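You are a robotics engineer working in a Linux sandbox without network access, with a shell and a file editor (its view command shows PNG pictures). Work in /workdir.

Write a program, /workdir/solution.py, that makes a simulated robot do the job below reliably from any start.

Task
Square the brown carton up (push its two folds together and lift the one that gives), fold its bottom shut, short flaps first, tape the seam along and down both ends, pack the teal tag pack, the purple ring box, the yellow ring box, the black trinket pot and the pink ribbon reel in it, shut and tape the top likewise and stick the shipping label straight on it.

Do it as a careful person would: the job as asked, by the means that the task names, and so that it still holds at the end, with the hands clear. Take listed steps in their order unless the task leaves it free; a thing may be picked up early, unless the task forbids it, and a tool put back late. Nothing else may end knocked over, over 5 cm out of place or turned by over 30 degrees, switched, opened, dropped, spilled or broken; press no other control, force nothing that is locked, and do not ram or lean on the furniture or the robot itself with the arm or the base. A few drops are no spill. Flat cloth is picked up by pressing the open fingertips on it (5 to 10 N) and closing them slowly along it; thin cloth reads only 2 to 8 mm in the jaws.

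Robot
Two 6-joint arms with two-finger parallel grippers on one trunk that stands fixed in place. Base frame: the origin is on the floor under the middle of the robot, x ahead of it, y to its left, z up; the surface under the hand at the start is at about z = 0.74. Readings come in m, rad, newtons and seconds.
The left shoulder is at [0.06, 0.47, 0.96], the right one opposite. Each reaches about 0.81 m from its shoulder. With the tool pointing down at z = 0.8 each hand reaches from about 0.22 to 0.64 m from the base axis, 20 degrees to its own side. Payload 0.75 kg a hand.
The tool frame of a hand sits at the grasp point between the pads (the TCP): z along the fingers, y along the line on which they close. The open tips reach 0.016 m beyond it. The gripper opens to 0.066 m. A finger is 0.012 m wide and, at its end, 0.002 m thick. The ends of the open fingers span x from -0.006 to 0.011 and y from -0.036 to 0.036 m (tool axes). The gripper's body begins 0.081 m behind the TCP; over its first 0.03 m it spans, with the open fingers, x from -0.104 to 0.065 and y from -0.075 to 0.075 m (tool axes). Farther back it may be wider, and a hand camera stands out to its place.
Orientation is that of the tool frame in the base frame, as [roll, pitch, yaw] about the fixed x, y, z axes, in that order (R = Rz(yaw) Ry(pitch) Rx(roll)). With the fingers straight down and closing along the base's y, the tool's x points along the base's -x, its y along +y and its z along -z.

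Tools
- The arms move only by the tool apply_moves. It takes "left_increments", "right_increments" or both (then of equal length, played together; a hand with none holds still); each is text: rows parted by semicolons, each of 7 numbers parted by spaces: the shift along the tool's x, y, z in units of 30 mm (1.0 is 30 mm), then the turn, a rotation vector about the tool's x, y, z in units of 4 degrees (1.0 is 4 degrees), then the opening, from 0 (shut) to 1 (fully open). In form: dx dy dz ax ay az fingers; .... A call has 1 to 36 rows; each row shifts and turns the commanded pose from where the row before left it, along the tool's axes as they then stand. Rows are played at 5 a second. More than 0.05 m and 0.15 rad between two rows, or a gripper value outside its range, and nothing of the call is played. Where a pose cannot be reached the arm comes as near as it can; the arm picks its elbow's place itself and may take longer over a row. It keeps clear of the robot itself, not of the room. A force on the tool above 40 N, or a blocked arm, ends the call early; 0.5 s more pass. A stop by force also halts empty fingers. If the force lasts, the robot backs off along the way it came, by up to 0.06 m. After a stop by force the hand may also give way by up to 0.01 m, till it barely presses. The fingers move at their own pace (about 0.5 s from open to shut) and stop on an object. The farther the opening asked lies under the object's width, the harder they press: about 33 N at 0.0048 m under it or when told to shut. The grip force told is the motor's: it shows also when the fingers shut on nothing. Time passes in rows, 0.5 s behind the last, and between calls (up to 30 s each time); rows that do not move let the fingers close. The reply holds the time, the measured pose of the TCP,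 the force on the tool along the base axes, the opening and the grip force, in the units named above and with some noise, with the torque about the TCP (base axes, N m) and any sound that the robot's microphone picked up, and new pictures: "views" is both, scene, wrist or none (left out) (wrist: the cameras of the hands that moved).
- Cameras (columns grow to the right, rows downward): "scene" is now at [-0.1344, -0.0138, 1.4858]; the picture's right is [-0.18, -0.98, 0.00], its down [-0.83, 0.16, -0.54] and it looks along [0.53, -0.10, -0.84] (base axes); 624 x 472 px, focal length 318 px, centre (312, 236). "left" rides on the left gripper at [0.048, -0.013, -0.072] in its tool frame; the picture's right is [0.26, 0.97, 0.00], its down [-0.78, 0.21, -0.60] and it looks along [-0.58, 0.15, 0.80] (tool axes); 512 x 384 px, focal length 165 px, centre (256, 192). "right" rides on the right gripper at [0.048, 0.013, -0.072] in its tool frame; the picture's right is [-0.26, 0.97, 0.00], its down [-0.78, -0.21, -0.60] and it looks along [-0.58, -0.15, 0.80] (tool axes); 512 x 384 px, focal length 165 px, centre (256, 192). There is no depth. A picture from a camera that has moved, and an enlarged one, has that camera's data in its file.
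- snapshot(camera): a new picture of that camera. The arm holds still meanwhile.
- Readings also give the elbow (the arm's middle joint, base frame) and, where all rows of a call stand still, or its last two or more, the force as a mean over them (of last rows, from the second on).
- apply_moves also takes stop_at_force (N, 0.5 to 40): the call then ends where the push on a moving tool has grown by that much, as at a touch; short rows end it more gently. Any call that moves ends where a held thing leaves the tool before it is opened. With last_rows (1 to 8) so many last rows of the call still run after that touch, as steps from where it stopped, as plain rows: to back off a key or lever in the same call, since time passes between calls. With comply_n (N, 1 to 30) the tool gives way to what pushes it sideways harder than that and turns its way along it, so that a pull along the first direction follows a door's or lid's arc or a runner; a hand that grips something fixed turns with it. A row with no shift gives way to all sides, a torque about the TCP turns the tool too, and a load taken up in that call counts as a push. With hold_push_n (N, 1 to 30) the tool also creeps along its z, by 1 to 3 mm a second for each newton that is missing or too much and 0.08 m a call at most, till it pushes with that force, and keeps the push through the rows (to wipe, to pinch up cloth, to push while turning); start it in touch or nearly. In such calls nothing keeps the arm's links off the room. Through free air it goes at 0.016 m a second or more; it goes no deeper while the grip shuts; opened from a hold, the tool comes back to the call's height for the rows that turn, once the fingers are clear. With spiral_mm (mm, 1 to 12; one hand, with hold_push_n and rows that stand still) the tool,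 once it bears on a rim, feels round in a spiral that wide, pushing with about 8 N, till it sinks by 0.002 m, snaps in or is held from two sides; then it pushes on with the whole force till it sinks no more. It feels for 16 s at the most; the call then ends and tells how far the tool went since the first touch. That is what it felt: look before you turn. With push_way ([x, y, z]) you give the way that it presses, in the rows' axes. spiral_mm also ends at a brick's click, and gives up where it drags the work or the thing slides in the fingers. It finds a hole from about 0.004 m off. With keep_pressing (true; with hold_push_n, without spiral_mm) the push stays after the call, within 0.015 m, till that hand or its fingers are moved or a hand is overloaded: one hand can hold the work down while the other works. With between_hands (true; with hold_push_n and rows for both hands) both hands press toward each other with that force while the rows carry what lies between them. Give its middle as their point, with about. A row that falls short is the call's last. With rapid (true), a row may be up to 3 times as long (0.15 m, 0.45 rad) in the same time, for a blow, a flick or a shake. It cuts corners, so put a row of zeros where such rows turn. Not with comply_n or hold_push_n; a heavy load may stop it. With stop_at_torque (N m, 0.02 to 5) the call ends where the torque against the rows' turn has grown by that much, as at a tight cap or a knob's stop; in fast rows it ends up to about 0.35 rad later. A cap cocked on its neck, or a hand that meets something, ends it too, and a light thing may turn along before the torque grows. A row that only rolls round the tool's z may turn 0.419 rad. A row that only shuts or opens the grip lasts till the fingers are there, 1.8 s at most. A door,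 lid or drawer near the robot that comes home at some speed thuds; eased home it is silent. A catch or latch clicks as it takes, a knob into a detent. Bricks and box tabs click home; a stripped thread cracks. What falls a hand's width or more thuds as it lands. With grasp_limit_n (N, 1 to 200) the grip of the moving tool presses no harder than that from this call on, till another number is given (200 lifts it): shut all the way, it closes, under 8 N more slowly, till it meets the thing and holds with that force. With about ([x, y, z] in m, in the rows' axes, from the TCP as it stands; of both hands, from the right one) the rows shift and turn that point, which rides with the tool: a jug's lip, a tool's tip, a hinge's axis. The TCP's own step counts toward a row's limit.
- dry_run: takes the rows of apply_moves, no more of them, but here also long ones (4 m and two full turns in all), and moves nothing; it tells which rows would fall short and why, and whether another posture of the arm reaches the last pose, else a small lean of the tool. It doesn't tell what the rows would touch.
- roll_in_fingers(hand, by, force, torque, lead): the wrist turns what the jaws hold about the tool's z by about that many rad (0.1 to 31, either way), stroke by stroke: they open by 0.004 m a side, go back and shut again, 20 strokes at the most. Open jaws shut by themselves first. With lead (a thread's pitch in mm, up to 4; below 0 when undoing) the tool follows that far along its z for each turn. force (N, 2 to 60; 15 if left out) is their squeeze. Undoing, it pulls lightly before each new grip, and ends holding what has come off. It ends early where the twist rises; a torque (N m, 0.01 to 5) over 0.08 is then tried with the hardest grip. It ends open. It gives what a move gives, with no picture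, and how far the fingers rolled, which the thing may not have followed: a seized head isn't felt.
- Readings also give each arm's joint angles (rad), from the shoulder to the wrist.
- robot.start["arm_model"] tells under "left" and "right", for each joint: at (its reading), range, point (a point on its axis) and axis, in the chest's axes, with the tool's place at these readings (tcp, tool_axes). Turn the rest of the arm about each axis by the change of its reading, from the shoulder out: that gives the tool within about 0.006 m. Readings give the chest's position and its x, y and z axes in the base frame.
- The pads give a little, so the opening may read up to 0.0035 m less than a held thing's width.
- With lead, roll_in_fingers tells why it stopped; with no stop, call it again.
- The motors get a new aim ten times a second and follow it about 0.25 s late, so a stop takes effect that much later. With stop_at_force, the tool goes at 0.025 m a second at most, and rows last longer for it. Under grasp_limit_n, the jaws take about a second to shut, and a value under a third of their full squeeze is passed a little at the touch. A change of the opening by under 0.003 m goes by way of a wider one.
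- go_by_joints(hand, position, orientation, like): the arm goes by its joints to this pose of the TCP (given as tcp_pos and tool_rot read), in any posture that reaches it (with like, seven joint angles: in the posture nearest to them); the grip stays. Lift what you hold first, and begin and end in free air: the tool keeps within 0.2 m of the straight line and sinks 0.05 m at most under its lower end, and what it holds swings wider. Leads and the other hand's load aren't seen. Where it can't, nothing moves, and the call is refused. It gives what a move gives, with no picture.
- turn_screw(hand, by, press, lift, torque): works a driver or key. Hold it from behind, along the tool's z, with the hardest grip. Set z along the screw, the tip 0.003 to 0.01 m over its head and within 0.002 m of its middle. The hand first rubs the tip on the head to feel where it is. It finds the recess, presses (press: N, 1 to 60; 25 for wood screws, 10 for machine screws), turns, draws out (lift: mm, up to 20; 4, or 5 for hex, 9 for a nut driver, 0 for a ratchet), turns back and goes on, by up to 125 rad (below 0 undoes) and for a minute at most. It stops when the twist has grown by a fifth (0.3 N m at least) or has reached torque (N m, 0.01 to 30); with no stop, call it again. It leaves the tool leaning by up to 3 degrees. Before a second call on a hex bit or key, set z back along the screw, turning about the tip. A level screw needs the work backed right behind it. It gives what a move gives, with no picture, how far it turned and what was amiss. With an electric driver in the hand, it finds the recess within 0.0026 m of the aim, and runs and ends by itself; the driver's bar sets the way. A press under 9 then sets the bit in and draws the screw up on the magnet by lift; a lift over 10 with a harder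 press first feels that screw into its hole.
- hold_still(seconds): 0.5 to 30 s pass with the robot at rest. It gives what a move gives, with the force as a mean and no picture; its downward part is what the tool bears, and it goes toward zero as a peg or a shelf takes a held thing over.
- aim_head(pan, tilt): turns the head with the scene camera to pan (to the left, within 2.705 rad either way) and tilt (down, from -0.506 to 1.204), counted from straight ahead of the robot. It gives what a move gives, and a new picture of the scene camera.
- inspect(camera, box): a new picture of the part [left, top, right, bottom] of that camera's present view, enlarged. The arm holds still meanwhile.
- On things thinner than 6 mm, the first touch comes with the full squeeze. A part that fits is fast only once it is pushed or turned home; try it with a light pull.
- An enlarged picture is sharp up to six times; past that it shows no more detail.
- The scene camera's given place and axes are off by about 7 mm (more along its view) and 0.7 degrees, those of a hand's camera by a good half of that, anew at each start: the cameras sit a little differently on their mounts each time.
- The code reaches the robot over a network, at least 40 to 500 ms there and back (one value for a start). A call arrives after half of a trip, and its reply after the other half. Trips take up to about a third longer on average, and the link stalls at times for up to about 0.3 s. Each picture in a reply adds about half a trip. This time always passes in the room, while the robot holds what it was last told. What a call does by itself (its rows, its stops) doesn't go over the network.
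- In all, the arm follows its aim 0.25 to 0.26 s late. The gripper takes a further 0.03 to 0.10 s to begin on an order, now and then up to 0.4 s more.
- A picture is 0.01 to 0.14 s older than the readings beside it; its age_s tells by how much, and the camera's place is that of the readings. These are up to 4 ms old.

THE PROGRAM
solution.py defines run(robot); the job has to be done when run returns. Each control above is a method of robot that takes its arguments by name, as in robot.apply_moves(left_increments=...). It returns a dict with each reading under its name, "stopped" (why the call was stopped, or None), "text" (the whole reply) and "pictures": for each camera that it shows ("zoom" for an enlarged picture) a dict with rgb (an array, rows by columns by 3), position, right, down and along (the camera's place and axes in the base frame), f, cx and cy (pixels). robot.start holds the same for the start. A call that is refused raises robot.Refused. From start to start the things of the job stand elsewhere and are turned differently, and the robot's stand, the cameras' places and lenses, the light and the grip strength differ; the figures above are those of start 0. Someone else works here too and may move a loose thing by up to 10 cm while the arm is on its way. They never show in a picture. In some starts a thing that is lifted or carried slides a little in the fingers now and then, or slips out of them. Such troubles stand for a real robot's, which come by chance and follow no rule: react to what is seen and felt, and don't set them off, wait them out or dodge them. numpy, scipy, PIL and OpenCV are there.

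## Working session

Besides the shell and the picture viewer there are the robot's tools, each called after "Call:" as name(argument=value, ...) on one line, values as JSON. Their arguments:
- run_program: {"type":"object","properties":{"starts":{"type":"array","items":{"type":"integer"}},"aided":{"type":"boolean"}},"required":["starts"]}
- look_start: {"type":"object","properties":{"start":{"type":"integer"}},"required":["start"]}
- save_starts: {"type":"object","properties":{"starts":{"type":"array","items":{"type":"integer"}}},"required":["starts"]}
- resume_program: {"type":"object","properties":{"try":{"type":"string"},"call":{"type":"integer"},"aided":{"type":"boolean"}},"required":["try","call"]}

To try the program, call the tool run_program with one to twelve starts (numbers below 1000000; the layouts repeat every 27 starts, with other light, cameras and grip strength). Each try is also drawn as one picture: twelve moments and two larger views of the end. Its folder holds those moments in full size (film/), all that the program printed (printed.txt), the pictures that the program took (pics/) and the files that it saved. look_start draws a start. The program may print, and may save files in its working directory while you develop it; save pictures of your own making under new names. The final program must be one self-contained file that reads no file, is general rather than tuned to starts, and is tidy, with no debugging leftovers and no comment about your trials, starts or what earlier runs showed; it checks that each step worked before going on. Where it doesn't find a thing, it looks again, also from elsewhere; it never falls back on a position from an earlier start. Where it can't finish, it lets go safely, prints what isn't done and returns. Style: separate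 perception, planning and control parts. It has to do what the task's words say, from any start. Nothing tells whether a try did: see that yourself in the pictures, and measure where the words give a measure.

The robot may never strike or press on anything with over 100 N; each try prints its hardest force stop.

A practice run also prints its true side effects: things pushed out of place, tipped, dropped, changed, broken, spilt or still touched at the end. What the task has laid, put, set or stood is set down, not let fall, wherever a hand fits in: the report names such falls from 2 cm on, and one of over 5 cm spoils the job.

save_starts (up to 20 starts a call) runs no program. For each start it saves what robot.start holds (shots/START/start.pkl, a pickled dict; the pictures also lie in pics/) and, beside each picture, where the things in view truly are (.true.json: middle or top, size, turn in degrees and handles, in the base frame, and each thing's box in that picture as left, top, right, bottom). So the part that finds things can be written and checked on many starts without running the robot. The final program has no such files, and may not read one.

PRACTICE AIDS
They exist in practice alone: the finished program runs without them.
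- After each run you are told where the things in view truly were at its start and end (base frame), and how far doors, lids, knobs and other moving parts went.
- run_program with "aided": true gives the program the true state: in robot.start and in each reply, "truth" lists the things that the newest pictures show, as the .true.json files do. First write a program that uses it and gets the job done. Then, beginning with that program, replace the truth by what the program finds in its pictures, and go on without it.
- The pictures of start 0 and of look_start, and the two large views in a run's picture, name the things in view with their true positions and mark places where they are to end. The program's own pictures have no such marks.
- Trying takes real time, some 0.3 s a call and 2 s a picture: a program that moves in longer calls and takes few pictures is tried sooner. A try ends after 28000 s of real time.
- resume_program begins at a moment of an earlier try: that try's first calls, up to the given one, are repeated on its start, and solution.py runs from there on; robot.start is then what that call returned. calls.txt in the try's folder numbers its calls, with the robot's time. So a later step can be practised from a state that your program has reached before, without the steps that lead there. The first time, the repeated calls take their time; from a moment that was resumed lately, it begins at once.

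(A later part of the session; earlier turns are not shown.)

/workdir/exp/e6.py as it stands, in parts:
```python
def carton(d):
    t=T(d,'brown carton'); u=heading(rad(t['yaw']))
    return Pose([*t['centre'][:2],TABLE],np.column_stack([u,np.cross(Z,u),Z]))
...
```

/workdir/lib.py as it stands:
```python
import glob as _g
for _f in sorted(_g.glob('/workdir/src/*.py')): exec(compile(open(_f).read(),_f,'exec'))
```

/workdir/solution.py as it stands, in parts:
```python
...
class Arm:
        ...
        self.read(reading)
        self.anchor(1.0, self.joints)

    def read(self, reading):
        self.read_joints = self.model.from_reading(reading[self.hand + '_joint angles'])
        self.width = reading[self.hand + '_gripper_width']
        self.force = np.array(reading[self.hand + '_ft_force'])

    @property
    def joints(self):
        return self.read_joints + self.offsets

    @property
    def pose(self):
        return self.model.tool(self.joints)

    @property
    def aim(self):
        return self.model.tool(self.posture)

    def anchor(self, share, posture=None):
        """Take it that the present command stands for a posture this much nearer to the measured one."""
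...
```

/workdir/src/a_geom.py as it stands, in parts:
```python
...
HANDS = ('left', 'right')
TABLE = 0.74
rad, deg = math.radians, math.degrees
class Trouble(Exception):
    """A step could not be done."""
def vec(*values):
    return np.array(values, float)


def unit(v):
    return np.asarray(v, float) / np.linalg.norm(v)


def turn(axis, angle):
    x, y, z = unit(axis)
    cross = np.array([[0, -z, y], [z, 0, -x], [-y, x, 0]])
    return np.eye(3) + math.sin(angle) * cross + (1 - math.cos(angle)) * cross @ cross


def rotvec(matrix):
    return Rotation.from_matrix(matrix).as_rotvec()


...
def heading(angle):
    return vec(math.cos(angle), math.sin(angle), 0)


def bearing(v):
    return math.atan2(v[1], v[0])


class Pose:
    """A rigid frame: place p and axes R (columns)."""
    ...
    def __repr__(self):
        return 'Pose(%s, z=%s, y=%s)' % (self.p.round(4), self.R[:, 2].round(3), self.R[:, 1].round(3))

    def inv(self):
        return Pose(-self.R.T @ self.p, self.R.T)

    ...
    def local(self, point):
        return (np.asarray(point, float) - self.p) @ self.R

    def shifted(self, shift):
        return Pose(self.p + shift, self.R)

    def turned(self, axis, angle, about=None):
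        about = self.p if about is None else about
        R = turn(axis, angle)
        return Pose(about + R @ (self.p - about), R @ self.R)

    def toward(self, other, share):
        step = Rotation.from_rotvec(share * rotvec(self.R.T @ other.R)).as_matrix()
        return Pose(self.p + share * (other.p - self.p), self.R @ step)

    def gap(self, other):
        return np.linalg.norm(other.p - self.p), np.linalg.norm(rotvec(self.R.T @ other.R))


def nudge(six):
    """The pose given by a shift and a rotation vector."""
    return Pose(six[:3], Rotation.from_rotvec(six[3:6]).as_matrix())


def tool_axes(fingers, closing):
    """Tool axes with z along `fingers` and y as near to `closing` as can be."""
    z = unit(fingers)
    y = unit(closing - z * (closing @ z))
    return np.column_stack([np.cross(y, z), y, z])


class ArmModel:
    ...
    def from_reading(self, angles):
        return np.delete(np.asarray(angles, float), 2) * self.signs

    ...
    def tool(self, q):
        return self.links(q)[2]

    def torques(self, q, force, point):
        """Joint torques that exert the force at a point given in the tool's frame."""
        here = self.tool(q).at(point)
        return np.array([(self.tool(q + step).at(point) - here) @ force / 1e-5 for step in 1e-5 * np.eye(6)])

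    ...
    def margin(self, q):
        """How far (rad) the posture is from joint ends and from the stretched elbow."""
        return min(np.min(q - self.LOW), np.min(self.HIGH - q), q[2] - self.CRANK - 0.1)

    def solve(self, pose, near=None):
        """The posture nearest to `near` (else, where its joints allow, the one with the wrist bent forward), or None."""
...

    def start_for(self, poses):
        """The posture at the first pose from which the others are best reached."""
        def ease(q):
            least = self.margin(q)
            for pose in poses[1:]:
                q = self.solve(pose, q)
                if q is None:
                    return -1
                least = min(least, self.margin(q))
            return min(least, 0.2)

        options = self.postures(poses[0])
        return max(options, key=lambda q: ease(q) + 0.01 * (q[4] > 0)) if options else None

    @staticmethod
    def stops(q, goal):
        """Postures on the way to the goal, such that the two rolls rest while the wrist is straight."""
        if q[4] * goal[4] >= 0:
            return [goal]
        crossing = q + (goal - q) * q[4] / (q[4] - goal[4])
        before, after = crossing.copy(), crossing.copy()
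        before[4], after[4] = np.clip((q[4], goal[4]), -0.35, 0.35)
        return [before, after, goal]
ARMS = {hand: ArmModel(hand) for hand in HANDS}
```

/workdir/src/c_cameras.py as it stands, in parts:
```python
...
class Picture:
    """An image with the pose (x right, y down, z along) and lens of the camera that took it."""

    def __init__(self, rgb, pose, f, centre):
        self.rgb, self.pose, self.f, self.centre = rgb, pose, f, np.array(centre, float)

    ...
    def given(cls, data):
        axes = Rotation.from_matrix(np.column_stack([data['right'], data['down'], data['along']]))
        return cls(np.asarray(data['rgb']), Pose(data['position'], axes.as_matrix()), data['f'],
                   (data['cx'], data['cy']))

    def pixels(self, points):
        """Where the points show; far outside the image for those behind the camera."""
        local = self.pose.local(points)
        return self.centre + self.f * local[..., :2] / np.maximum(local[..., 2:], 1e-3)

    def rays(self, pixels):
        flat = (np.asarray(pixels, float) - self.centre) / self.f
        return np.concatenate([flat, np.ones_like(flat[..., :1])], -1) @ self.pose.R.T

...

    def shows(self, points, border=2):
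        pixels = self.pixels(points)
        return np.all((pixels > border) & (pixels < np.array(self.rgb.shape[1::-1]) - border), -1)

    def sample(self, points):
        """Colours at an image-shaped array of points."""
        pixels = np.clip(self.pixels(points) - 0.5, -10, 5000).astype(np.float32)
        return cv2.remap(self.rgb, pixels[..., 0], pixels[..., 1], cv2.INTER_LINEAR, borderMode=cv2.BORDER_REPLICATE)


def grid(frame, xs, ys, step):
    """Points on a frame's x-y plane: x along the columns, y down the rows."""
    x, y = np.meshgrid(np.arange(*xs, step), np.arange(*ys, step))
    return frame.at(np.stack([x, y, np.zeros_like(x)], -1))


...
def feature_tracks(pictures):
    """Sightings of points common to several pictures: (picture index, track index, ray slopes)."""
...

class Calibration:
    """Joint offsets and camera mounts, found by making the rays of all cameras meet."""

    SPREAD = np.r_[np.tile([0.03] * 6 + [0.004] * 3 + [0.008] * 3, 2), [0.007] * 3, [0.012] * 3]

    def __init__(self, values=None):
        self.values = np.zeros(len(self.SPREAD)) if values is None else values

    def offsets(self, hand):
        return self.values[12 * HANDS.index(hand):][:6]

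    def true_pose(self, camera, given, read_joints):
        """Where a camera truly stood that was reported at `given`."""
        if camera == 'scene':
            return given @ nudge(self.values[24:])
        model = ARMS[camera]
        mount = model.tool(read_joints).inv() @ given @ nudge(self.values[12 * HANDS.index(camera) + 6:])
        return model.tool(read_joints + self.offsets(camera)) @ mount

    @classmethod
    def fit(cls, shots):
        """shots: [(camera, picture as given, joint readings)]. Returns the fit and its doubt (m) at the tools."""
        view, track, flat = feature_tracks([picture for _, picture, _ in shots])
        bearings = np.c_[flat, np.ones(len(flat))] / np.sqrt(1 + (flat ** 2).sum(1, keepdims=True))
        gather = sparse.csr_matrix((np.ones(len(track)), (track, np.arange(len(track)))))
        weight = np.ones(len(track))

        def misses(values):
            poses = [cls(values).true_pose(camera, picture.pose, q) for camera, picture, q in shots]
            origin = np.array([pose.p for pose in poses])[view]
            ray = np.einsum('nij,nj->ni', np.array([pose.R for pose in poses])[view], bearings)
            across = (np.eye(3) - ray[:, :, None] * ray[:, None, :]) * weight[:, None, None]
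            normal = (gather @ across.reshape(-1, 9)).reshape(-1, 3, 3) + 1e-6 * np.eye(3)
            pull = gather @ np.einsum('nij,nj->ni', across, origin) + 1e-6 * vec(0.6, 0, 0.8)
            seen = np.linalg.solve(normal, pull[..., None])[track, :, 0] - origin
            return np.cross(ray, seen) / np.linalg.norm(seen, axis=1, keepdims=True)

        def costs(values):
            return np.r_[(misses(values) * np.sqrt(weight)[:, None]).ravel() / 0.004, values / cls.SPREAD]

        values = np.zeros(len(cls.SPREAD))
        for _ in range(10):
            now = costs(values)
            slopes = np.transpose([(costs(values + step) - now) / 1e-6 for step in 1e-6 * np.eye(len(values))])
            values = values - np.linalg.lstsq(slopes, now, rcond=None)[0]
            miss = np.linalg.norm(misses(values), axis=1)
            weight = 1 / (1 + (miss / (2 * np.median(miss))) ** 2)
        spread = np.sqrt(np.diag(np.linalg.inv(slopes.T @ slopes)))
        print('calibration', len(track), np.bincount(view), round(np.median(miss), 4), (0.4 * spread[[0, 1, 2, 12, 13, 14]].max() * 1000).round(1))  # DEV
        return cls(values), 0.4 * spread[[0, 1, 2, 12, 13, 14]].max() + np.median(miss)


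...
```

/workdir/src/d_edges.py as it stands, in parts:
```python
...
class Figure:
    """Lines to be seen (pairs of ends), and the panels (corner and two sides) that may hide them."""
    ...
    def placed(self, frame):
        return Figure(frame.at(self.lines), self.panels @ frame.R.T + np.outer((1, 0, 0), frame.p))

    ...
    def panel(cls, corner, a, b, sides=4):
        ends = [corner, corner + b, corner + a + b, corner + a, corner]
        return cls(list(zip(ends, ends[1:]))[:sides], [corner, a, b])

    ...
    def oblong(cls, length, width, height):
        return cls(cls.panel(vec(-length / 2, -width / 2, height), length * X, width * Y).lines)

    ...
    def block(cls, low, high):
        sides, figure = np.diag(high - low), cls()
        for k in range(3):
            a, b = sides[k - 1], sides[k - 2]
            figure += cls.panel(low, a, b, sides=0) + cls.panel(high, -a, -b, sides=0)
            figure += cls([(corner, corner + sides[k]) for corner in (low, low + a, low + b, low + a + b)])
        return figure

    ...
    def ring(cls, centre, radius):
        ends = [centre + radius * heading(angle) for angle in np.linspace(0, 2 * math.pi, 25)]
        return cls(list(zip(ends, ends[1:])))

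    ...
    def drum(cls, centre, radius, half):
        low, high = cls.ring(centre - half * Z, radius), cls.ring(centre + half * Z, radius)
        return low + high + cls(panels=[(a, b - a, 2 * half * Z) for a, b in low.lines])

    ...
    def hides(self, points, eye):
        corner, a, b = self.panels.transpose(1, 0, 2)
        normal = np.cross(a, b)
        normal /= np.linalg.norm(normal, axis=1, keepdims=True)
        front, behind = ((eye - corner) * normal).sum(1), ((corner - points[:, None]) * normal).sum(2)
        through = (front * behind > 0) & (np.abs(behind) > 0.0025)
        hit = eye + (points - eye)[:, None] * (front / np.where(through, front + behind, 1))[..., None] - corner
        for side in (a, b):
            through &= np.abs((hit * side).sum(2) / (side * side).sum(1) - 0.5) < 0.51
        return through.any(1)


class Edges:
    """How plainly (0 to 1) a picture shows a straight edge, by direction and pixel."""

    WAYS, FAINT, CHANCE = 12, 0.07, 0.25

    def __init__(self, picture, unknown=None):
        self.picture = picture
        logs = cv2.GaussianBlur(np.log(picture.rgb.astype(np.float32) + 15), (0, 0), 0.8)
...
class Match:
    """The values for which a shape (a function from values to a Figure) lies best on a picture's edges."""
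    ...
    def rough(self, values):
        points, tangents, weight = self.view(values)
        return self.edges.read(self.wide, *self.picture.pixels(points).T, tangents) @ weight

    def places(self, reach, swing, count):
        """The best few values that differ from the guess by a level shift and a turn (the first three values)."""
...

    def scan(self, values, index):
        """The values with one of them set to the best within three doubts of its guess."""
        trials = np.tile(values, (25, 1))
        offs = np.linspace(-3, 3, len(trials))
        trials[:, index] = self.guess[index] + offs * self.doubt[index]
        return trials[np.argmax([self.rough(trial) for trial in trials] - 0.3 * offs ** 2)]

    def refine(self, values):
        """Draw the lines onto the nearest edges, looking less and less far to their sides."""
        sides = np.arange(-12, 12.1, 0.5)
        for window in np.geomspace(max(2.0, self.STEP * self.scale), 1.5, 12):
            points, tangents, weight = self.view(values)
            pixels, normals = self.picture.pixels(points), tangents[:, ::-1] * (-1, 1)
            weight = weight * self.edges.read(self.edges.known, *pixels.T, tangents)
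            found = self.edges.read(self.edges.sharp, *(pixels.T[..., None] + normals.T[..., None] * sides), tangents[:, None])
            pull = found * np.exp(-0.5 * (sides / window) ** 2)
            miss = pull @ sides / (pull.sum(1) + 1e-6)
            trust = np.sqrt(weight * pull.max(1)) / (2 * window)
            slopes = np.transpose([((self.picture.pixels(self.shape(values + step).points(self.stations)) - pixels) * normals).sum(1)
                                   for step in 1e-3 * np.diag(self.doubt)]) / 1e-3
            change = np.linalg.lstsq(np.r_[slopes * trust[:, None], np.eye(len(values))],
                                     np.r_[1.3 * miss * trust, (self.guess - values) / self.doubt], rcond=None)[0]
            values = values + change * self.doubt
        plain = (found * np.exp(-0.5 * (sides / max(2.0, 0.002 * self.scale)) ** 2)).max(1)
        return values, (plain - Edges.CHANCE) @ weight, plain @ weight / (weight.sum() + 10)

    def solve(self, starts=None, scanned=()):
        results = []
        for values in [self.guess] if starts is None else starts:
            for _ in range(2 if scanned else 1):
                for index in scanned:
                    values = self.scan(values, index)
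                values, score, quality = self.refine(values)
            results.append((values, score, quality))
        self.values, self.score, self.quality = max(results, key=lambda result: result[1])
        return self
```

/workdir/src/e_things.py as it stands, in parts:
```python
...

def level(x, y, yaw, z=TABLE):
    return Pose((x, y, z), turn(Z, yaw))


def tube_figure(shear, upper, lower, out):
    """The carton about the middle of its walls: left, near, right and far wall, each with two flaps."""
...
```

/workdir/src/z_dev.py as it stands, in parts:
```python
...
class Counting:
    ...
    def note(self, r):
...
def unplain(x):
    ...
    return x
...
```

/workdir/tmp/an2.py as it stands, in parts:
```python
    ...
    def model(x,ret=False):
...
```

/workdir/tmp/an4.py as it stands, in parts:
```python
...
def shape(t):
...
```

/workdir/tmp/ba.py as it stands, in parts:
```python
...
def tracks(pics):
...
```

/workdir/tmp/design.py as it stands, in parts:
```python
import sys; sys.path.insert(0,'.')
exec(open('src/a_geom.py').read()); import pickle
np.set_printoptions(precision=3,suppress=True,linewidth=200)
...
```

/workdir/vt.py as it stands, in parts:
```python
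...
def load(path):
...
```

```bash
cd /workdir && mkdir -p old && cp -r src old/src_066 && python3 - <<'E'
import re
p='src/a_geom.py'; s=open(p).read()
s=s.replace('''def unit(v):''','''def sin(degrees):
    return math.sin(rad(degrees))


def cos(degrees):
    return math.cos(rad(degrees))


def unit(v):''')
s=s.replace('''def nudge(six):''','''def level(x, y, yaw, z=TABLE):
    return Pose((x, y, z), turn(Z, yaw))


def nudge(six):''')
s=s.replace('''    def inv(self):
''','''    @property
    def yaw(self):
        return bearing(self.R[:, 0])

    def inv(self):
''')
s=s.replace('''    def turned(self, axis, angle, about=None):''','''    def backed(self, distance):
        """The pose drawn back along its own z."""
        return self.shifted(-distance * self.R[:, 2])

    def turned(self, axis, angle, about=None):''')
s=s.replace('''        return 'Pose(%s, z=%s, y=%s)' % (self.p.round(4), self.R[:, 2].round(3), self.R[:, 1].round(3))''','''        return '%s pointing %s' % (self.p.round(3), self.R[:, 2].round(2))''')
a=s.index('    def start_for'); b=s.index('    @staticmethod')
s=s[:a]+'''    def ease(self, q, poses):
        """The least room (rad, up to 0.3) that the joints have on the way from q through the poses."""
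        least = 0.3
        for pose in poses:
            q = self.solve(pose, q)
            if q is None:
                return -1.0
            least = min(least, self.margin(q), q[2] - self.CRANK - 0.3)
        return least

    def start_for(self, poses):
        """The posture at the first pose from which the others are best reached, or None."""
        return max(self.postures(poses[0]), key=lambda q: min(self.ease(q, poses), 0.2) + 0.01 * (q[4] > 0), default=None)

    def reaches(self, poses):
        return any(self.ease(q, poses) > 0.1 for q in self.postures(poses[0]))

    def carried(self, q, shift):
        """The posture that shifts the tool, as far as it can, without moving the wrist's joints."""
        goal = self.tool(q).p + shift
        low, high = self.LOW[:3] + (0, 0.02, 0.4), self.HIGH[:3] - 0.02
        arm = optimize.least_squares(lambda a: self.tool(np.r_[a, q[3:]]).p - goal, np.clip(q[:3], low, high), bounds=(low, high))
        return np.r_[arm.x, q[3:]]

'''+s[b:]
open(p,'w').write(s)
E
cat > src/b_control.py <<'E'
# ======================================================================================
# Control: absolute moves on top of the robot's incremental rows
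# ======================================================================================

OPEN, SHUT = 0.066, 0.0


class Arm:
    """One arm's state: where it is meant to be and what its motors were last told."""

    PLAY = vec(0.005, 0.011, 0.0085, 0.004, 0.0035, 0.006)  # how far each joint trails, by friction
    STIFFNESS = vec(80, 250, 250, 50, 80, 30)  # N m / rad
    PUSH_STEP = 4.0  # N a row
    STRAIGHT = 0.15  # rad; bent less, the wrist's two rolls cannot be told apart

    def __init__(self, hand, reading):
        self.hand, self.model = hand, ARMS[hand]
        self.offsets = np.zeros(6)  # true joint angles less their readings
        self.lead = np.zeros(6)
        self.push = np.zeros(3)  # the force that the tool is to exert
        self.strain = np.zeros(6)  # what the joints are told beyond their place for that force
        self.opening = OPEN
        self.carry()
        self.read(reading)
        self.anchor(1.0, self.joints)

    def carry(self, weight=0.0, centre=(0, 0, 0), contact=(0, 0, 0)):
        """Tell what is held: its weight, and where it has its centre and touches the work (tool frame)."""
        self.weight, self.centre, self.contact = weight, centre, contact

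    def read(self, reading):
        self.read_joints = self.model.from_reading(reading[self.hand + '_joint angles'])
        self.width = reading[self.hand + '_gripper_width']
        self.force = np.array(reading[self.hand + '_ft_force'])  # DEV

    @property
    def joints(self):
        return self.read_joints + self.offsets

    @property
    def pose(self):
        return self.model.tool(self.joints)

    @property
    def aim(self):
        return self.model.tool(self.posture)

    @property
    def lag(self):
        """How far the tool stands from where it is meant to be."""
        return self.pose.gap(self.aim)[0]

    def anchor(self, share, posture=None):
        """Take it that the present command stands for a posture this much nearer to the measured one."""
        posture = self.posture if posture is None else posture
        self.posture = self.model.solve(self.model.tool(posture).toward(self.pose, share), self.joints)
        if self.posture is None:
            self.posture = self.joints
        self.command = self.model.tool(self.posture - self.offsets + self.lead + self.strain)

    def set_offsets(self, offsets):
        self.posture, self.offsets = self.posture + offsets - self.offsets, offsets

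    def plan(self, poses):
        """The postures along the poses; raises where one is out of reach.

        Where the wrist comes nearly straight, the joints go evenly from the posture before to the one after.
        """
        postures, skipped = [self.posture], 0
        for k, pose in enumerate(poses):
            last = postures[-1]
            q = self.model.solve(pose, last)
            if q is not None and abs(q[4]) < self.STRAIGHT and k < len(poses) - 1:
                skipped += 1
                continue
            if q is None or self.model.margin(q) < min(0, self.model.margin(self.posture)):
                raise Trouble('the %s hand cannot reach %s' % (self.hand, pose))
            postures += [last + (q - last) * (i + 1) / (skipped + 1) for i in range(skipped + 1)]
            skipped = 0
        return postures[1:]

    def row(self, posture, opening, push):
        """The increment that takes the arm to the posture, each joint led by its play."""
        self.lead = np.clip(self.lead + 8 * (posture - self.posture), -self.PLAY, self.PLAY)
        change = push - self.push
        self.push = self.push + change * min(1.0, self.PUSH_STEP / max(np.linalg.norm(change), 1e-9))
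        self.strain = sum(self.model.torques(posture, force, point) / self.STIFFNESS
                          for force, point in ((self.push, self.contact), (self.weight * Z, self.centre)))
        step = self.command.inv() @ self.model.tool(posture - self.offsets + self.lead + self.strain)
        shift, angle = Pose().gap(step)
        step = Pose().toward(step, 1 / max(1, shift / 0.049, angle / 0.147))
        self.posture, self.command, self.opening = posture, self.command @ step, opening
        values = [*(step.p / 0.03), *(rotvec(step.R) / rad(4)), np.clip(opening / OPEN, 0, 1)]
        return ' '.join('%.4f' % v for v in values)


class Driver:
    """Plays paths of true, absolute tool poses with one or both arms. A move that is stopped raises Trouble."""

    ROW_TIME, MAX_ROWS = 0.2, 36

    def __init__(self, robot):
        self.robot = robot
        self.arms = {hand: Arm(hand, robot.start) for hand in HANDS}
        self.left, self.right = self.arms['left'], self.arms['right']
        self.heard = ''  # the sounds of the last move
        self.reading = robot.start  # DEV

    def call(self, name, **arguments):
        try:
            reply = getattr(self.robot, name)(**arguments)
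        except self.robot.Refused as refusal:
            raise Trouble('%s was refused: %s' % (name, refusal))
        if 'left_joint angles' in reply:
            self.reading = reply  # DEV
            for arm in self.arms.values():
                arm.read(reply)
        return reply

    def play(self, paths, free=(), **options):
        """Play {hand: [(posture, opening, push), ...]}, one a row.

        The hands in `free` touch nothing at the end, so their miss there corrects later commands.
        """
        easing = max((math.ceil(np.linalg.norm(self.arms[hand].push) / Arm.PUSH_STEP) for hand in free), default=0)
        paths = {hand: [(self.arms[hand].posture, self.arms[hand].opening, path[0][2])] * easing + path
                 for hand, path in paths.items()}
        count = max(max(len(path), math.ceil(np.linalg.norm(path[-1][2] - self.arms[hand].push) / Arm.PUSH_STEP))
                    for hand, path in paths.items())
        self.heard = ''
        for first in range(0, count, self.MAX_ROWS):
            rows = range(first, min(count, first + self.MAX_ROWS))
            texts = {hand + '_increments': '; '.join(self.arms[hand].row(*path[min(k, len(path) - 1)]) for k in rows)
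                     for hand, path in paths.items()}
            reply = self.call('apply_moves', views='none', **texts, **options)
            self.heard += ''.join(line for line in reply['text'].splitlines() if line.startswith('heard'))
            if reply['stopped']:
                for hand in paths:
                    self.arms[hand].lead[:] = self.arms[hand].strain[:] = self.arms[hand].push[:] = 0
                    self.arms[hand].anchor(1.0)
                raise Trouble('a move was stopped: %s' % reply['stopped'])
        for hand in free:
            arm = self.arms[hand]
            if arm.lag > 0.018: print('  MISS', hand, round(arm.lag, 3), arm.aim.p, arm.pose.p)  # DEV
            arm.anchor(0.6 if arm.lag < 0.02 else 1.0)

    def move(self, goals, speed=0.12, spin=0.55, rest=0, push=None, **options):
        """Move the hands in step along straight legs: {hand: pose or [pose or (pose, opening), ...]}."""
        legs = {}
        for hand, points in goals.items():
            opening, legs[hand] = self.arms[hand].opening, []
            for point in points if isinstance(points, list) else [points]:
                pose, opening = point if isinstance(point, tuple) else (point, opening)
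                legs[hand].append((pose, opening))
        steps = {hand: [] for hand in goals}
        last = {hand: self.arms[hand].aim for hand in goals}
        for k in range(max(len(leg) for leg in legs.values())):
            now = {hand: leg[min(k, len(leg) - 1)] for hand, leg in legs.items()}
            gaps = [last[hand].gap(pose) for hand, (pose, _) in now.items()]
            rows = max(1, *(math.ceil(max(d / speed, a / spin) / self.ROW_TIME - 1e-6) for d, a in gaps))
            for hand, (pose, opening) in now.items():
                steps[hand] += [(last[hand].toward(pose, (i + 1) / rows), opening) for i in range(rows)]
                last[hand] = pose
        paths = {}
        for hand, path in steps.items():
            poses, openings = zip(*path, *[path[-1]] * rest)
            force = (push or {}).get(hand, np.zeros(3))
            paths[hand] = [(q, opening, force) for q, opening in zip(self.arms[hand].plan(poses), openings)]
        self.play(paths, **options)

    def go(self, goals, **options):
        """Like move, for paths that end in free air."""
        self.move(goals, free=tuple(goals), **options)

    def grip(self, hand, width, **options):
        arm = self.arms[hand]
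        self.play({hand: [(arm.posture, width, arm.push)]}, **options)
        return arm.width

    def glide(self, goals, speed=0.17, spin=0.55, opening=None):
        """Go through free air along straight lines in joint space: {hand: pose, posture or a list of them}."""
        paths = {}
        for hand, points in goals.items():
            arm = self.arms[hand]
            q, paths[hand] = arm.posture, []
            width = arm.opening if opening is None else opening[hand] if isinstance(opening, dict) else opening
            for point in points if isinstance(points, list) else [points]:
                goal = arm.model.solve(point) if isinstance(point, Pose) else point
                if goal is None or arm.model.margin(goal) < min(0, arm.model.margin(arm.posture)):
                    raise Trouble('the %s hand cannot reach %s' % (hand, point))
                for stop in arm.model.stops(q, goal):
                    fine = [arm.model.tool(q + (stop - q) * s) for s in np.linspace(0, 1, 21)]
                    seconds = 20 * max(max(d / speed, a / spin) for d, a in map(Pose.gap, fine, fine[1:]))
                    rows = max(1, math.ceil(max(seconds, np.abs(stop - q).max() / (2 * spin)) / self.ROW_TIME))
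                    paths[hand] += [(q + (stop - q) * (i + 1) / rows, width, np.zeros(3)) for i in range(rows)]
                    q = stop
        self.play(paths, free=tuple(goals))


E
python3 - <<'E'
import pickle,glob
for s in (0,1,2,4,6,10,11,12):
    t=pickle.load(open('/workdir/runs/066_start%d/truth.pkl'%s,'rb'))
    if s==0: print([ (k,v.get('size')) for k,v in t.items() if 'carton' not in k])
import json
for s in range(14):
    T={}
    for f in glob.glob('/workdir/shots/%d/pics/*.true.json'%s):
        t=json.load(open(f)); t=t if isinstance(t,list) else t.get('things',t); T.update({o['name']:o for o in t})
    print(s,*['%s %s %d'%(n.split()[1][:4],T[n]['centre'][:2],T[n]['yaw']) for n in ('brown carton','black work board','shipping label','red tape gun') if n in T],sep=' | ')
E
grep -n "heard" runs/060_start7/calls.txt | head -3; python3 - <<'E'
import pickle
st=pickle.load(open('/workdir/runs/060_start7/ck_low.pkl','rb')); print(st['reading']['text'])
E
```

```text
[('teal tag pack', [0.075, 0.045, 0.024]), ('purple ring box', [0.051, 0.051, 0.04]), ('yellow ring box', [0.051, 0.051, 0.04]), ('black trinket pot', [0.049, 0.049, 0.046]), ('pink ribbon reel', [0.052, 0.052, 0.026]), ('shipping label', [0.076, 0.114, 0.0]), ('black work board', [0.2, 0.25, 0.008]), ('yellow t-shirt', None), ('red tape gun', [0.307, 0.125, 0.058])]
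0 | cart [0.386, -0.152] -96 | work [0.404, 0.112] -90 | labe [0.627, 0.111] -84
1 | cart [0.441, -0.111] -62 | work [0.447, 0.158] -90 | labe [0.657, 0.11] -68
2 | work [0.381, 0.154] 177 | labe [0.59, 0.075] -90
3 | cart [0.469, -0.17] -78 | work [0.342, 0.122] -179 | labe [0.584, 0.111] -96
4 | cart [0.434, -0.064] -61 | work [0.41, 0.21] -91 | labe [0.644, 0.182] -69
5 | cart [0.475, -0.043] -119 | work [0.404, 0.212] -90 | labe [0.597, 0.226] -97
6 | work [0.454, 0.162] -90 | labe [0.663, 0.187] -96
7 | cart [0.419, -0.052] -85 | work [0.454, 0.212] -90 | labe [0.66, 0.194] -89
8 | cart [0.396, -0.107] -109 | work [0.4, 0.211] -91 | labe [0.59, 0.169] -91
9 | cart [0.412, -0.042] -113 | work [0.404, 0.212] -90 | labe [0.637, 0.219] -94
10 | cart [0.37, -0.15] -64 | work [0.332, 0.168] 176 | labe [0.57, 0.075] -117
11 | cart [0.394, -0.102] -71 | labe [0.618, 0.066] -72
12 | work [0.404, 0.112] -90 | labe [0.607, 0.096] -106
13 | work [0.404, 0.112] -90 | labe [0.618, 0.087] -90
time: 378.4
left_tcp_pos: [0.4315, -0.0538, 0.9281]
left_tool_rot: [-3.046, 1.037, 1.615]
left_ft_force: [0.7, 0.4, 22.9]
left_moment: [-0.21, -0.01, 0.05]
left_gripper_width: 0.0661
left_grasp_force: 0.0
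left_joint angles: [0.744, 0.724, 0.0, 1.243, 1.203, 0.805, -1.571]
left_elbow: [0.2387, 0.3085, 1.1431]
right_tcp_pos: [0.1179, -0.0851, 0.9846]
right_tool_rot: [1.899, -0.496, 2.358]
right_ft_force: [-6.1, 1.3, -1.0]
right_moment: [0.02, 1.01, 0.06]
right_gripper_width: 0.0229
right_grasp_force: 32.9
right_joint angles: [1.801, -0.084, 0.0, 2.491, 1.203, -0.885, 1.379]
right_elbow: [0.0514, -0.4365, 1.2632]
right joints allow a turn about the tool's z of: [1.571, -4.363]
chest position: [-0.0003, -0.0, 0.9599]
chest axes: [[1.0, 0.0, 0.0004], [0.0, 1.0, -0.0001], [-0.0004, 0.0001, 1.0]]
head pan, tilt: [-0.122, 0.881]
```

```bash
cd /workdir && python3 - <<'E'
p='src/c_cameras.py'; s=open(p).read()
a=s.index('class Calibration'); 
s=s[:a]+'''class Calibration:
    """Joint offsets and camera mounts, found by making the rays of all cameras meet."""

    SPREAD = np.r_[np.tile([0.03] * 6 + [0.004] * 3 + [0.008] * 3, 2), [0.007] * 3, [0.012] * 3]

    def __init__(self):
        self.values = np.zeros(len(self.SPREAD))
        self.views = []  # (camera, its pose as given, joint readings)
        self.tracks = None
        self.touches = {}  # hand: (joint readings, a point of the tool, its true height)

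    def offsets(self, hand):
        return self.values[12 * HANDS.index(hand):][:6]

    def true_pose(self, camera, given, read_joints):
        """Where a camera truly stood that was reported at `given`."""
        if camera == 'scene':
            return given @ nudge(self.values[24:])
        model = ARMS[camera]
        mount = model.tool(read_joints).inv() @ given @ nudge(self.values[12 * HANDS.index(camera) + 6:])
        return model.tool(read_joints + self.offsets(camera)) @ mount

    def misses(self, weight):
        """By what angle each ray misses the point where the rays of its track come nearest."""
        view, track, flat = self.tracks
        poses = [self.true_pose(*shot) for shot in self.views]
        origin = np.array([pose.p for pose in poses])[view]
        ray = np.einsum('nij,nj->ni', np.array([pose.R for pose in poses])[view], np.c_[flat, np.ones(len(flat))])
        ray /= np.linalg.norm(ray, axis=1, keepdims=True)
        across = (np.eye(3) - ray[:, :, None] * ray[:, None, :]) * weight[:, None, None]
        gather = sparse.csr_matrix((np.ones(len(track)), (track, np.arange(len(track)))))
        normal = (gather @ across.reshape(-1, 9)).reshape(-1, 3, 3) + 1e-6 * np.eye(3)
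        pull = gather @ np.einsum('nij,nj->ni', across, origin) + 1e-6 * vec(0.6, 0, 0.8)
        seen = np.linalg.solve(normal, pull[..., None])[track, :, 0] - origin
        return np.cross(ray, seen) / np.linalg.norm(seen, axis=1, keepdims=True)

    def fit(self):
        """Fit the values to the tracks and touches. Returns their doubt (m) at the tools."""
        def costs(values):
            self.values = values
            heights = [(ARMS[hand].tool(joints + self.offsets(hand)).at(point)[2] - height) / 0.001
                       for hand, (joints, point, height) in self.touches.items()]
            return np.r_[(self.misses(weight) * np.sqrt(weight)[:, None]).ravel() / 0.004, heights, values / self.SPREAD]

        weight, values = np.ones(len(self.tracks[0])), self.values
        for _ in range(10):
            now = costs(values)
            slopes = np.transpose([(costs(values + step) - now) / 1e-6 for step in 1e-6 * np.eye(len(values))])
            self.values = values = values - np.linalg.lstsq(slopes, now, rcond=None)[0]
            miss = np.linalg.norm(self.misses(weight), axis=1)
            weight = 1 / (1 + (miss / (2 * np.median(miss))) ** 2)
        spread = np.sqrt(np.diag(np.linalg.inv(slopes.T @ slopes)))
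        print('calibration', len(miss), np.bincount(self.tracks[0]), round(np.median(miss), 4), (0.4 * spread[[0, 1, 2, 12, 13, 14]].max() * 1000).round(1))  # DEV
        return 0.4 * spread[[0, 1, 2, 12, 13, 14]].max() + np.median(miss)


class Eyes:
    """Takes pictures whose camera poses are the true ones."""

    TABLE_COLOUR = vec(190, 150, 110)

    def __init__(self, driver):
        self.driver = driver
        self.calibration = Calibration()
        self.gains = {}  # for each camera, what gives the table its usual colour
        self.head = None

    def aim_head(self, pan, tilt):
        self.head = Picture.given(self.driver.call('aim_head', pan=pan, tilt=tilt)['pictures']['scene'])

    def raw(self, camera, box=None):
        """A shot as the robot reports it: (camera, picture, joint readings)."""
        if box is None:
            data = self.driver.call('snapshot', camera=camera)['pictures'][camera]
        else:
            data = self.driver.call('inspect', camera=camera, box=box)['pictures']['zoom']
        joints = self.driver.arms[camera].read_joints if camera in HANDS else None
        return camera, Picture.given(data), joints

    def corrected(self, shot):
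        camera, picture, joints = shot
        return Picture(picture.rgb, self.calibration.true_pose(camera, picture.pose, joints), picture.f,
                       picture.centre, self.gains.get(camera))

    def look(self, camera):
        return self.corrected(self.raw(camera))

    def box_around(self, point, radius):
        """The part of the head camera's view that holds a ball, shaped like the whole view."""
        head = self.corrected(('scene', self.head, None))
        size = np.array(head.rgb.shape[1::-1])
        half = np.minimum(size / size[1] * head.f * radius / head.pose.local(point)[2], size / 2)
        middle = np.clip(head.pixels(point), half, size - half)
        return [int(round(v)) for v in (*(middle - half), *(middle + half))]

    def zoom(self, point, radius):
        """An enlarged picture of the head camera around a point."""
        return self.corrected(self.raw('scene', self.box_around(point, radius)))

    def learn(self, shots):
        """Calibrate by shots of the same things from many places. Returns the doubt (m) that is left."""
        self.calibration.views = [(camera, picture.pose, joints) for camera, picture, joints in shots]
        self.calibration.tracks = feature_tracks([picture for _, picture, _ in shots])
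        table = grid(level(0, 0, 0), (0.3, 0.6), (-0.6, 0), 0.004)
        for name in ('scene', *HANDS):
            colours = [picture.sample(table)[picture.shows(table)] for camera, picture, _ in shots if camera == name]
            self.gains[name] = self.TABLE_COLOUR / np.median(np.concatenate(colours), 0)
        return self.refit()

    def refit(self):
        doubt = self.calibration.fit()
        for hand, arm in self.driver.arms.items():
            arm.set_offsets(self.calibration.offsets(hand))
        return doubt


'''
s=s.replace('''    def __init__(self, rgb, pose, f, centre):
        self.rgb, self.pose, self.f, self.centre = rgb, pose, f, np.array(centre, float)''','''    def __init__(self, rgb, pose, f, centre, gains=None):
        self.rgb, self.pose, self.f, self.centre, self.gains = rgb, pose, f, np.array(centre, float), gains''')
a=s.index('    def rays('); b=s.index('    def shows(')
s=s[:a]+s[b:]
open(p,'w').write(s)

p='src/d_edges.py'; s=open(p).read()
a=s.index('    def scan('); b=s.index('    def refine(')
s=s[:a]+'''    def scan(self, values, index, options):
        """The values with one of them set to the best of its options."""
        trials = np.tile(values, (len(options), 1))
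        trials[:, index] = options
        offs = (options - self.guess[index]) / self.doubt[index]
        return trials[np.argmax([self.rough(trial) for trial in trials] - 0.3 * offs ** 2)]

'''+s[b:]
a=s.index('    def solve(')
s=s[:a]+'''    def solve(self, starts=None, scanned=None):
        """Refine from each start, trying the options in {index: options} on the way, and keep the best."""
        results = []
        for values in [self.guess] if starts is None else starts:
            for _ in range(2 if scanned else 1):
                for index, options in (scanned or {}).items():
                    values = self.scan(values, index, options)
                values, score, quality = self.refine(values)
            results.append((values, score, quality))
        self.values, self.score, self.quality = max(results, key=lambda result: result[1])
        return self


'''
s=s.replace('''        return through.any(1)
''','''        return through.any(1)

    def distance(self, points):
        """How near the points come to the panels."""
        corner, a, b = self.panels.transpose(1, 0, 2)
        off = points[:, None] - corner
        for side in (a, b):
            off = off - side * np.clip((off * side).sum(2) / (side * side).sum(1), 0, 1)[..., None]
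        return np.linalg.norm(off, axis=2).min()
''')
open(p,'w').write(s)
E
cat > src/e_things.py <<'E'
# ======================================================================================
# Perception: the things of the job
# ======================================================================================

CARD, FLAP = 0.0034, 0.075
HALF_LENGTH, HALF_WIDTH = 0.11, 0.075
HALF_HEIGHTS = (0.0455, 0.042)  # of the long and the short walls
MOUTH = Pose((0, 0, 0.0445))  # amid the upper creases, from amid the walls


def tube_figure(shear, upper, lower, out):
    """The carton about the middle of its walls: left, near, right and far wall, each with two flaps."""
    slant = HALF_WIDTH * heading(rad(shear))
    corners = [slant + HALF_LENGTH * X, slant - HALF_LENGTH * X, -slant - HALF_LENGTH * X, -slant + HALF_LENGTH * X]
    figure = Figure()
    for k, corner in enumerate(corners):
        side, half = corners[(k + 1) % 4] - corner, HALF_HEIGHTS[k % 2]
        along = unit(side)
        outward = vec(along[1], -along[0], 0)
        figure += Figure.panel(corner + out * outward + half * Z, -2 * half * Z, side, sides=3)
        for up, angle in ((Z, upper[k]), (-Z, lower)):
            way, face = up * cos(angle) - outward * sin(angle), outward * cos(angle) + up * sin(angle)
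            figure += Figure.panel(corner + 0.003 * along + half * up + out * face, side - 0.006 * along, FLAP * way, sides=3)
    return figure


class Carton:
    """The carton as it is seen or expected.

    It is lying (on its front wall, whose middle is at x, y; the yaw points to the right fold), upended (standing on
    its top flaps), on end or upright; the yaw is then that of the seam. The shear is the angle between its walls,
    and the upper flaps count from straight, inward positive, both in degrees. Lying, the far flap is the upper left one.
    """

    HEIGHTS = {'upended': 0.1205, 'on end': 0.1135, 'upright': 0.049}  # of the walls' middle
    FIELDS = ('x', 'y', 'yaw', 'shear', 'left', 'near', 'right', 'far')

    def __init__(self, stance, x, y, yaw, shear=90, left=0, near=0, right=0, far=0):
        self.stance, self.x, self.y, self.yaw, self.shear = stance, x, y, yaw, shear
        self.left, self.near, self.right, self.far = left, near, right, far

    def but(self, **changes):
        return Carton(**{**vars(self), **changes})

    def at(self, place):
        return self.but(x=place.p[0], y=place.p[1], yaw=place.yaw)

    @property
    def values(self):
        return [getattr(self, field) for field in self.FIELDS]

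    @property
    def place(self):
        return level(self.x, self.y, self.yaw)

    @property
    def walls(self):
        """The frame amid the walls, with x along the seam and z toward the flaps that are being worked on."""
        if self.stance == 'lying':
            middle = (HALF_WIDTH * cos(self.shear), 0, CARD + HALF_WIDTH * sin(self.shear))
            return self.place @ Pose(middle, np.column_stack([-X, -Z, -Y]))
        return self.place @ Pose(self.HEIGHTS[self.stance] * Z, turn(Y, rad(90 if self.stance == 'on end' else 0)))

    @property
    def mouth(self):
        return self.walls @ MOUTH

    @property
    def figure(self):
        return tube_figure(self.shear, self.values[4:], 90 if self.stance == 'upright' else 0,
                           CARD if self.stance == 'lying' else CARD / 2).placed(self.walls)

    def is_at(self, place, distance, degrees):
        shift, angle = self.place.gap(place)
        return shift < distance and angle < rad(degrees)


def robot_pixels(picture):
    """Where the picture is dark and grey, as the arms are."""
    rgb = cv2.GaussianBlur(picture.rgb.astype(np.float32), (0, 0), 1.0)
    grey = ((rgb[..., 0] < 1.2 * rgb[..., 2] + 4) & (rgb.max(2) < 110)).astype(np.uint8)
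    return cv2.dilate(cv2.morphologyEx(grey, cv2.MORPH_OPEN, np.ones((7, 7))), np.ones((7, 7))) > 0


def carton_match(edges, guess, doubts):
    return Match(edges, lambda values: Carton(guess.stance, *values).figure, guess.values, (0.1, 0.1, 0.4, *doubts))


def find_carton(picture, guesses, reach, swing):
    """The carton that fits the picture best, within reach of one of the guesses, and the quality of that fit."""
    edges, results = Edges(picture, robot_pixels(picture)), []
    for guess in guesses:
        if guess.stance == 'lying':
            doubts, scanned = (15, 0.1, 0.1, 0.1, 15), {3: np.arange(0, 60, 3.0), 7: np.arange(-42, 4, 3.0)}
        elif guess.stance == 'on end':
            doubts, scanned = (2, 0.1, 0.1, 0.1, 0.1), {}
        else:
            doubts, scanned = (20, 25, 25, 25, 25), {index: np.arange(-75, 96, 5.0) for index in (4, 5, 6, 7)}
            if guess.stance == 'upended':
                scanned = {3: np.arange(18, 120, 4.0), **scanned}
        match = carton_match(edges, guess, doubts)
        match.solve(match.places(reach, swing, 3), scanned)
        results.append((match.score, Carton(guess.stance, *match.values), match.quality))
        note(match)  # DEV
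    return max(results, key=lambda result: result[0])[1:]


def carton_now(picture, carton):
    """The carton where the picture shows it, if it was moved as a whole; else where it was."""
    match = carton_match(Edges(picture, robot_pixels(picture)), carton, [1] * 5)
    score = match.solve().score
    near = match.values
    match.solve(match.places(0.12, rad(30), 2))
    note(match, 'stay %.0f' % score)  # DEV
    return Carton(carton.stance, *(match.values if match.score > 1.2 * score + 5 else near))


def tape_cover(picture, mouth):
    """The shares of the seam and of the near wall's upper part that are under tape."""
    top = grid(mouth @ Pose((0, 0, CARD)), (-0.104, 0.105), (-0.06, 0.061), 0.002)
    wall = grid(mouth @ Pose((-HALF_LENGTH - CARD / 2, 0, 0), turn(Y, rad(90))), (0.01, 0.037), (-0.06, 0.061), 0.002)
    aside, shares = np.abs(np.arange(-30, 31)) * 0.002, []
    for points in (top, wall):
        rgb = cv2.blur(picture.sample(points).astype(np.float32), (3, 1)) + 5
        blue = np.log(rgb[..., 2] / rgb[..., 0])
        taped = blue < np.median(blue[aside > 0.042]) - 0.12
        shares.append(np.mean(taped[(aside > 0.003) & (aside < 0.011)].mean(0) > 0.7))
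        print('  tape', (blue[aside < 0.011].mean(0) - np.median(blue[aside > 0.042]))[::8].round(2), 'across', np.flatnonzero(taped.mean(1) > 0.5)[[0, -1]] * 2 - 60 if (taped.mean(1) > 0.5).any() else None)  # DEV
    return shares


COLOURS = {'teal': (37, 172, 162), 'purple': (168, 129, 222), 'yellow': (230, 197, 60), 'red': (196, 48, 57),
           'white': (235, 228, 224), 'grey': (153, 138, 122)}


def likeness(rgb, colour):
    """How much (0 to 1) white-balanced pixels have the named colour, in light or in some shade."""
    ratios = np.log(rgb + 20) - np.log(np.array(COLOURS[colour]) + 20)
    light = ratios.mean(-1)
    cast = np.linalg.norm(ratios - light[..., None], axis=-1)
    plain = colour in ('white', 'grey')
    return np.exp(-(cast / (0.12 if plain else 0.3)) ** 2 - (light / (0.3 if plain else 0.7)) ** 2).astype(np.float32)


def band_mean(values, inner, outer):
    """The mean over a ring about each cell."""
    distance = np.hypot(*np.mgrid[-int(outer):int(outer) + 1, -int(outer):int(outer) + 1])
    band = ((distance >= inner) & (distance <= outer)).astype(np.float32)
    return cv2.filter2D(values, -1, band / band.sum())


def fit_rigid(edges, figure, guess, reach, swing):
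    """The frame near the guess in which a figure that stands level fits best, and the quality of that fit."""
    match = Match(edges, lambda values: figure.placed(level(*values, guess.p[2])),
                  (*guess.p[:2], guess.yaw), (reach + 0.01, reach + 0.01, swing + 0.001))
    match.solve(match.places(reach, swing, 2))
    note(match, quiet=True)  # DEV
    return level(*match.values, guess.p[2]), match.quality


class Thing:
    """A rigid thing that stands level, known by its figure and by a patch of colour on its top, over its frame's origin."""

    def __init__(self, name, figure, height, radius, middle, rim, slack, swing):
        self.name, self.figure, self.height = name, figure, height
        self.radius, self.middle, self.rim = radius, middle, rim
        self.slack, self.swing = slack, swing  # how far the thing may be from the patch, and turned from the base axes

    def patches(self, picture, centre, reach):
        """Places with the one colour in the middle, the other at the rim and none of it beyond: (strength, point)."""
        step = 0.003
        points = grid(Pose(centre), (-reach, reach), (-reach, reach), step)
        rgb = picture.sample(points) * picture.gains
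        inside, around = likeness(rgb, self.middle) * picture.shows(points), likeness(rgb, self.rim)
        size = self.radius / step
        score = (band_mean(inside, 0, 0.65 * size) * band_mean(around, 0.8 * size, 1.1 * size)
                 * (1 - band_mean(around, 2 * size, 2.4 * size)) ** 3)
        peaks = np.argwhere((score == ndimage.maximum_filter(score, 9)) & (score > max(0.02, 0.3 * score.max())))
        return sorted(((score[i, j], points[i, j]) for i, j in peaks), key=lambda patch: -patch[0])[:3]

    def find(self, picture, centre, reach, floor=lambda point: TABLE):
        """The thing's frame within reach of the centre, on the height that `floor` gives, and the fit's quality."""
        edges, results = Edges(picture), [(0, None, 0.0)]
        for strength, point in self.patches(picture, vec(*centre[:2], floor(centre) + self.height), reach + 0.04):
            frame, quality = fit_rigid(edges, self.figure, level(*point[:2], 0, floor(point)), self.slack, self.swing)
            results.append((quality * strength ** 0.3, frame, quality))
            note_thing(self, frame, quality, strength)  # DEV
        return max(results, key=lambda result: result[0])[1:]


class Good(Thing):
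    """A thing to be packed. Its frame is under its middle, with x across its width."""

    def __init__(self, name, length, width, height, is_round, middle, rim):
        top = Figure.ring(height * Z, width / 2) if is_round else Figure.oblong(width, length, height)
        if middle != rim:
            top += Figure.oblong(width - 0.008, length - 0.008, height)
        super().__init__(name, top, height, width / 2, middle, rim, 0.012, 0 if is_round else math.pi / 2)
        self.width = width
        self.body = Figure.block(vec(-width / 2, -length / 2, 0), vec(width / 2, length / 2, height))
        self.turns = np.arange(0, 360, 15 if is_round else 90 if length == width else 180)  # that leave it the same


GOODS = [Good('teal tag pack', 0.075, 0.045, 0.024, False, 'teal', 'teal'),
         Good('purple ring box', 0.051, 0.051, 0.04, False, 'grey', 'purple'),
         Good('yellow ring box', 0.051, 0.051, 0.04, False, 'grey', 'yellow'),
         Good('black trinket pot', 0.049, 0.049, 0.046, True, 'red', 'red'),
         Good('pink ribbon reel', 0.052, 0.052, 0.026, True, 'white', 'white')]
BOARD_HALF, BOARD_HEIGHT = vec(0.1, 0.125, 0), 0.008
BOARD = Figure.oblong(*2 * BOARD_HALF[:2], BOARD_HEIGHT)

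LABEL_LENGTH, LABEL_WIDTH, FEEDER_HEIGHT = 0.114, 0.076, 0.075
LABEL = Thing('shipping label', Figure.oblong(LABEL_LENGTH, LABEL_WIDTH, FEEDER_HEIGHT), FEEDER_HEIGHT,
              0.036, 'white', 'white', 0.04, rad(50))
FEEDER = Figure.block(vec(-0.045, -0.06, 0), vec(0.075, 0.06, FEEDER_HEIGHT))

# The tape gun's frame has its origin amid the roller, x from the handle to the roll, z along the roller.
HUB = vec(-0.106, 0.059, 0)
GUN_FIGURE = (Figure.drum(HUB, 0.054, 0.024) + Figure.ring(HUB + 0.024 * Z, 0.037) + Figure.drum(0 * Z, 0.0118, 0.0245)
              + Figure.block(vec(-0.2945, 0.0225, -0.016), vec(-0.172, 0.0435, 0.016))
              + Figure(panels=[(vec(-0.195, 0.02, -0.027), 0.195 * X, 0.055 * Y)]))
GUN_LYING = Pose(0.029 * Z - HUB)  # the gun's frame, from the table under its hub
GUN = Thing('tape gun', GUN_FIGURE.placed(GUN_LYING), 0.053, 0.034, 'red', 'red', 0.015, rad(50))


def gun_in_hand(picture, tool, hold):
    """The gun's frame in the tool's, starting from a guess at it, and the quality of the fit."""
    def slipped(values):
        return Pose(R=hold.R) @ nudge(values) @ Pose(-hold.inv().p)

    match = Match(Edges(picture, robot_pixels(picture)), lambda values: GUN_FIGURE.placed(tool @ slipped(values)),
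                  np.zeros(6), (0.006, 0.002, 0.003, 0.02, 0.05, 0.02))
    match.solve(scanned={0: np.linspace(-0.021, 0.021, 29), 4: np.linspace(-0.2, 0.2, 33)})
    note(match)  # DEV
    return slipped(match.values), match.quality


E
python3 - <<'E'
from lib import *
import numpy as np
GR=Pose((-0.183, 0.035, -0.007), tool_axes(vec(cos(58), 0, -sin(58)), Y))
H=Pose((-.152,-.030,.099),tool_axes(vec(-.57,0,-.822),Y))
print(GR.inv().p,GR.inv().R.round(3)); print(H.inv().p,H.inv().R.round(3))
st=pickle.load(open('runs/053_start7/ck_gun.pkl','rb')); h=unplain(st)['extra']['hold']; print(h.inv().p,h.inv().R.round(3))
for s in (0,4,10):
    print(pickle.load(open('runs/066_start%d/truth.pkl'%s,'rb')).keys())
    break
E
```

```text
[-0.1589 -0.035   0.091 ] [[-0.848  0.    -0.53 ]
 [ 0.     1.     0.   ]
 [ 0.53   0.    -0.848]]
[-0.1813  0.03   -0.0053] [[-0.822  0.     0.57 ]
 [ 0.     1.     0.   ]
 [-0.57   0.    -0.822]]
[-0.1814  0.0316 -0.0038] [[-0.822  0.006  0.57 ]
 [ 0.03   0.999  0.032]
 [-0.569  0.043 -0.821]]
dict_keys(['brown carton', 'teal tag pack', 'brown carton inside', 'purple ring box', 'yellow ring box', 'black trinket pot', 'pink ribbon reel', 'shipping label', 'black work board', 'brown carton left wall', 'brown carton back wall', 'brown carton front bottom flap', 'brown carton left bottom flap', 'brown carton back bottom flap', 'brown carton front top flap', 'brown carton left top flap', 'brown carton back top flap', 'yellow t-shirt', 'red tape gun'])
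```

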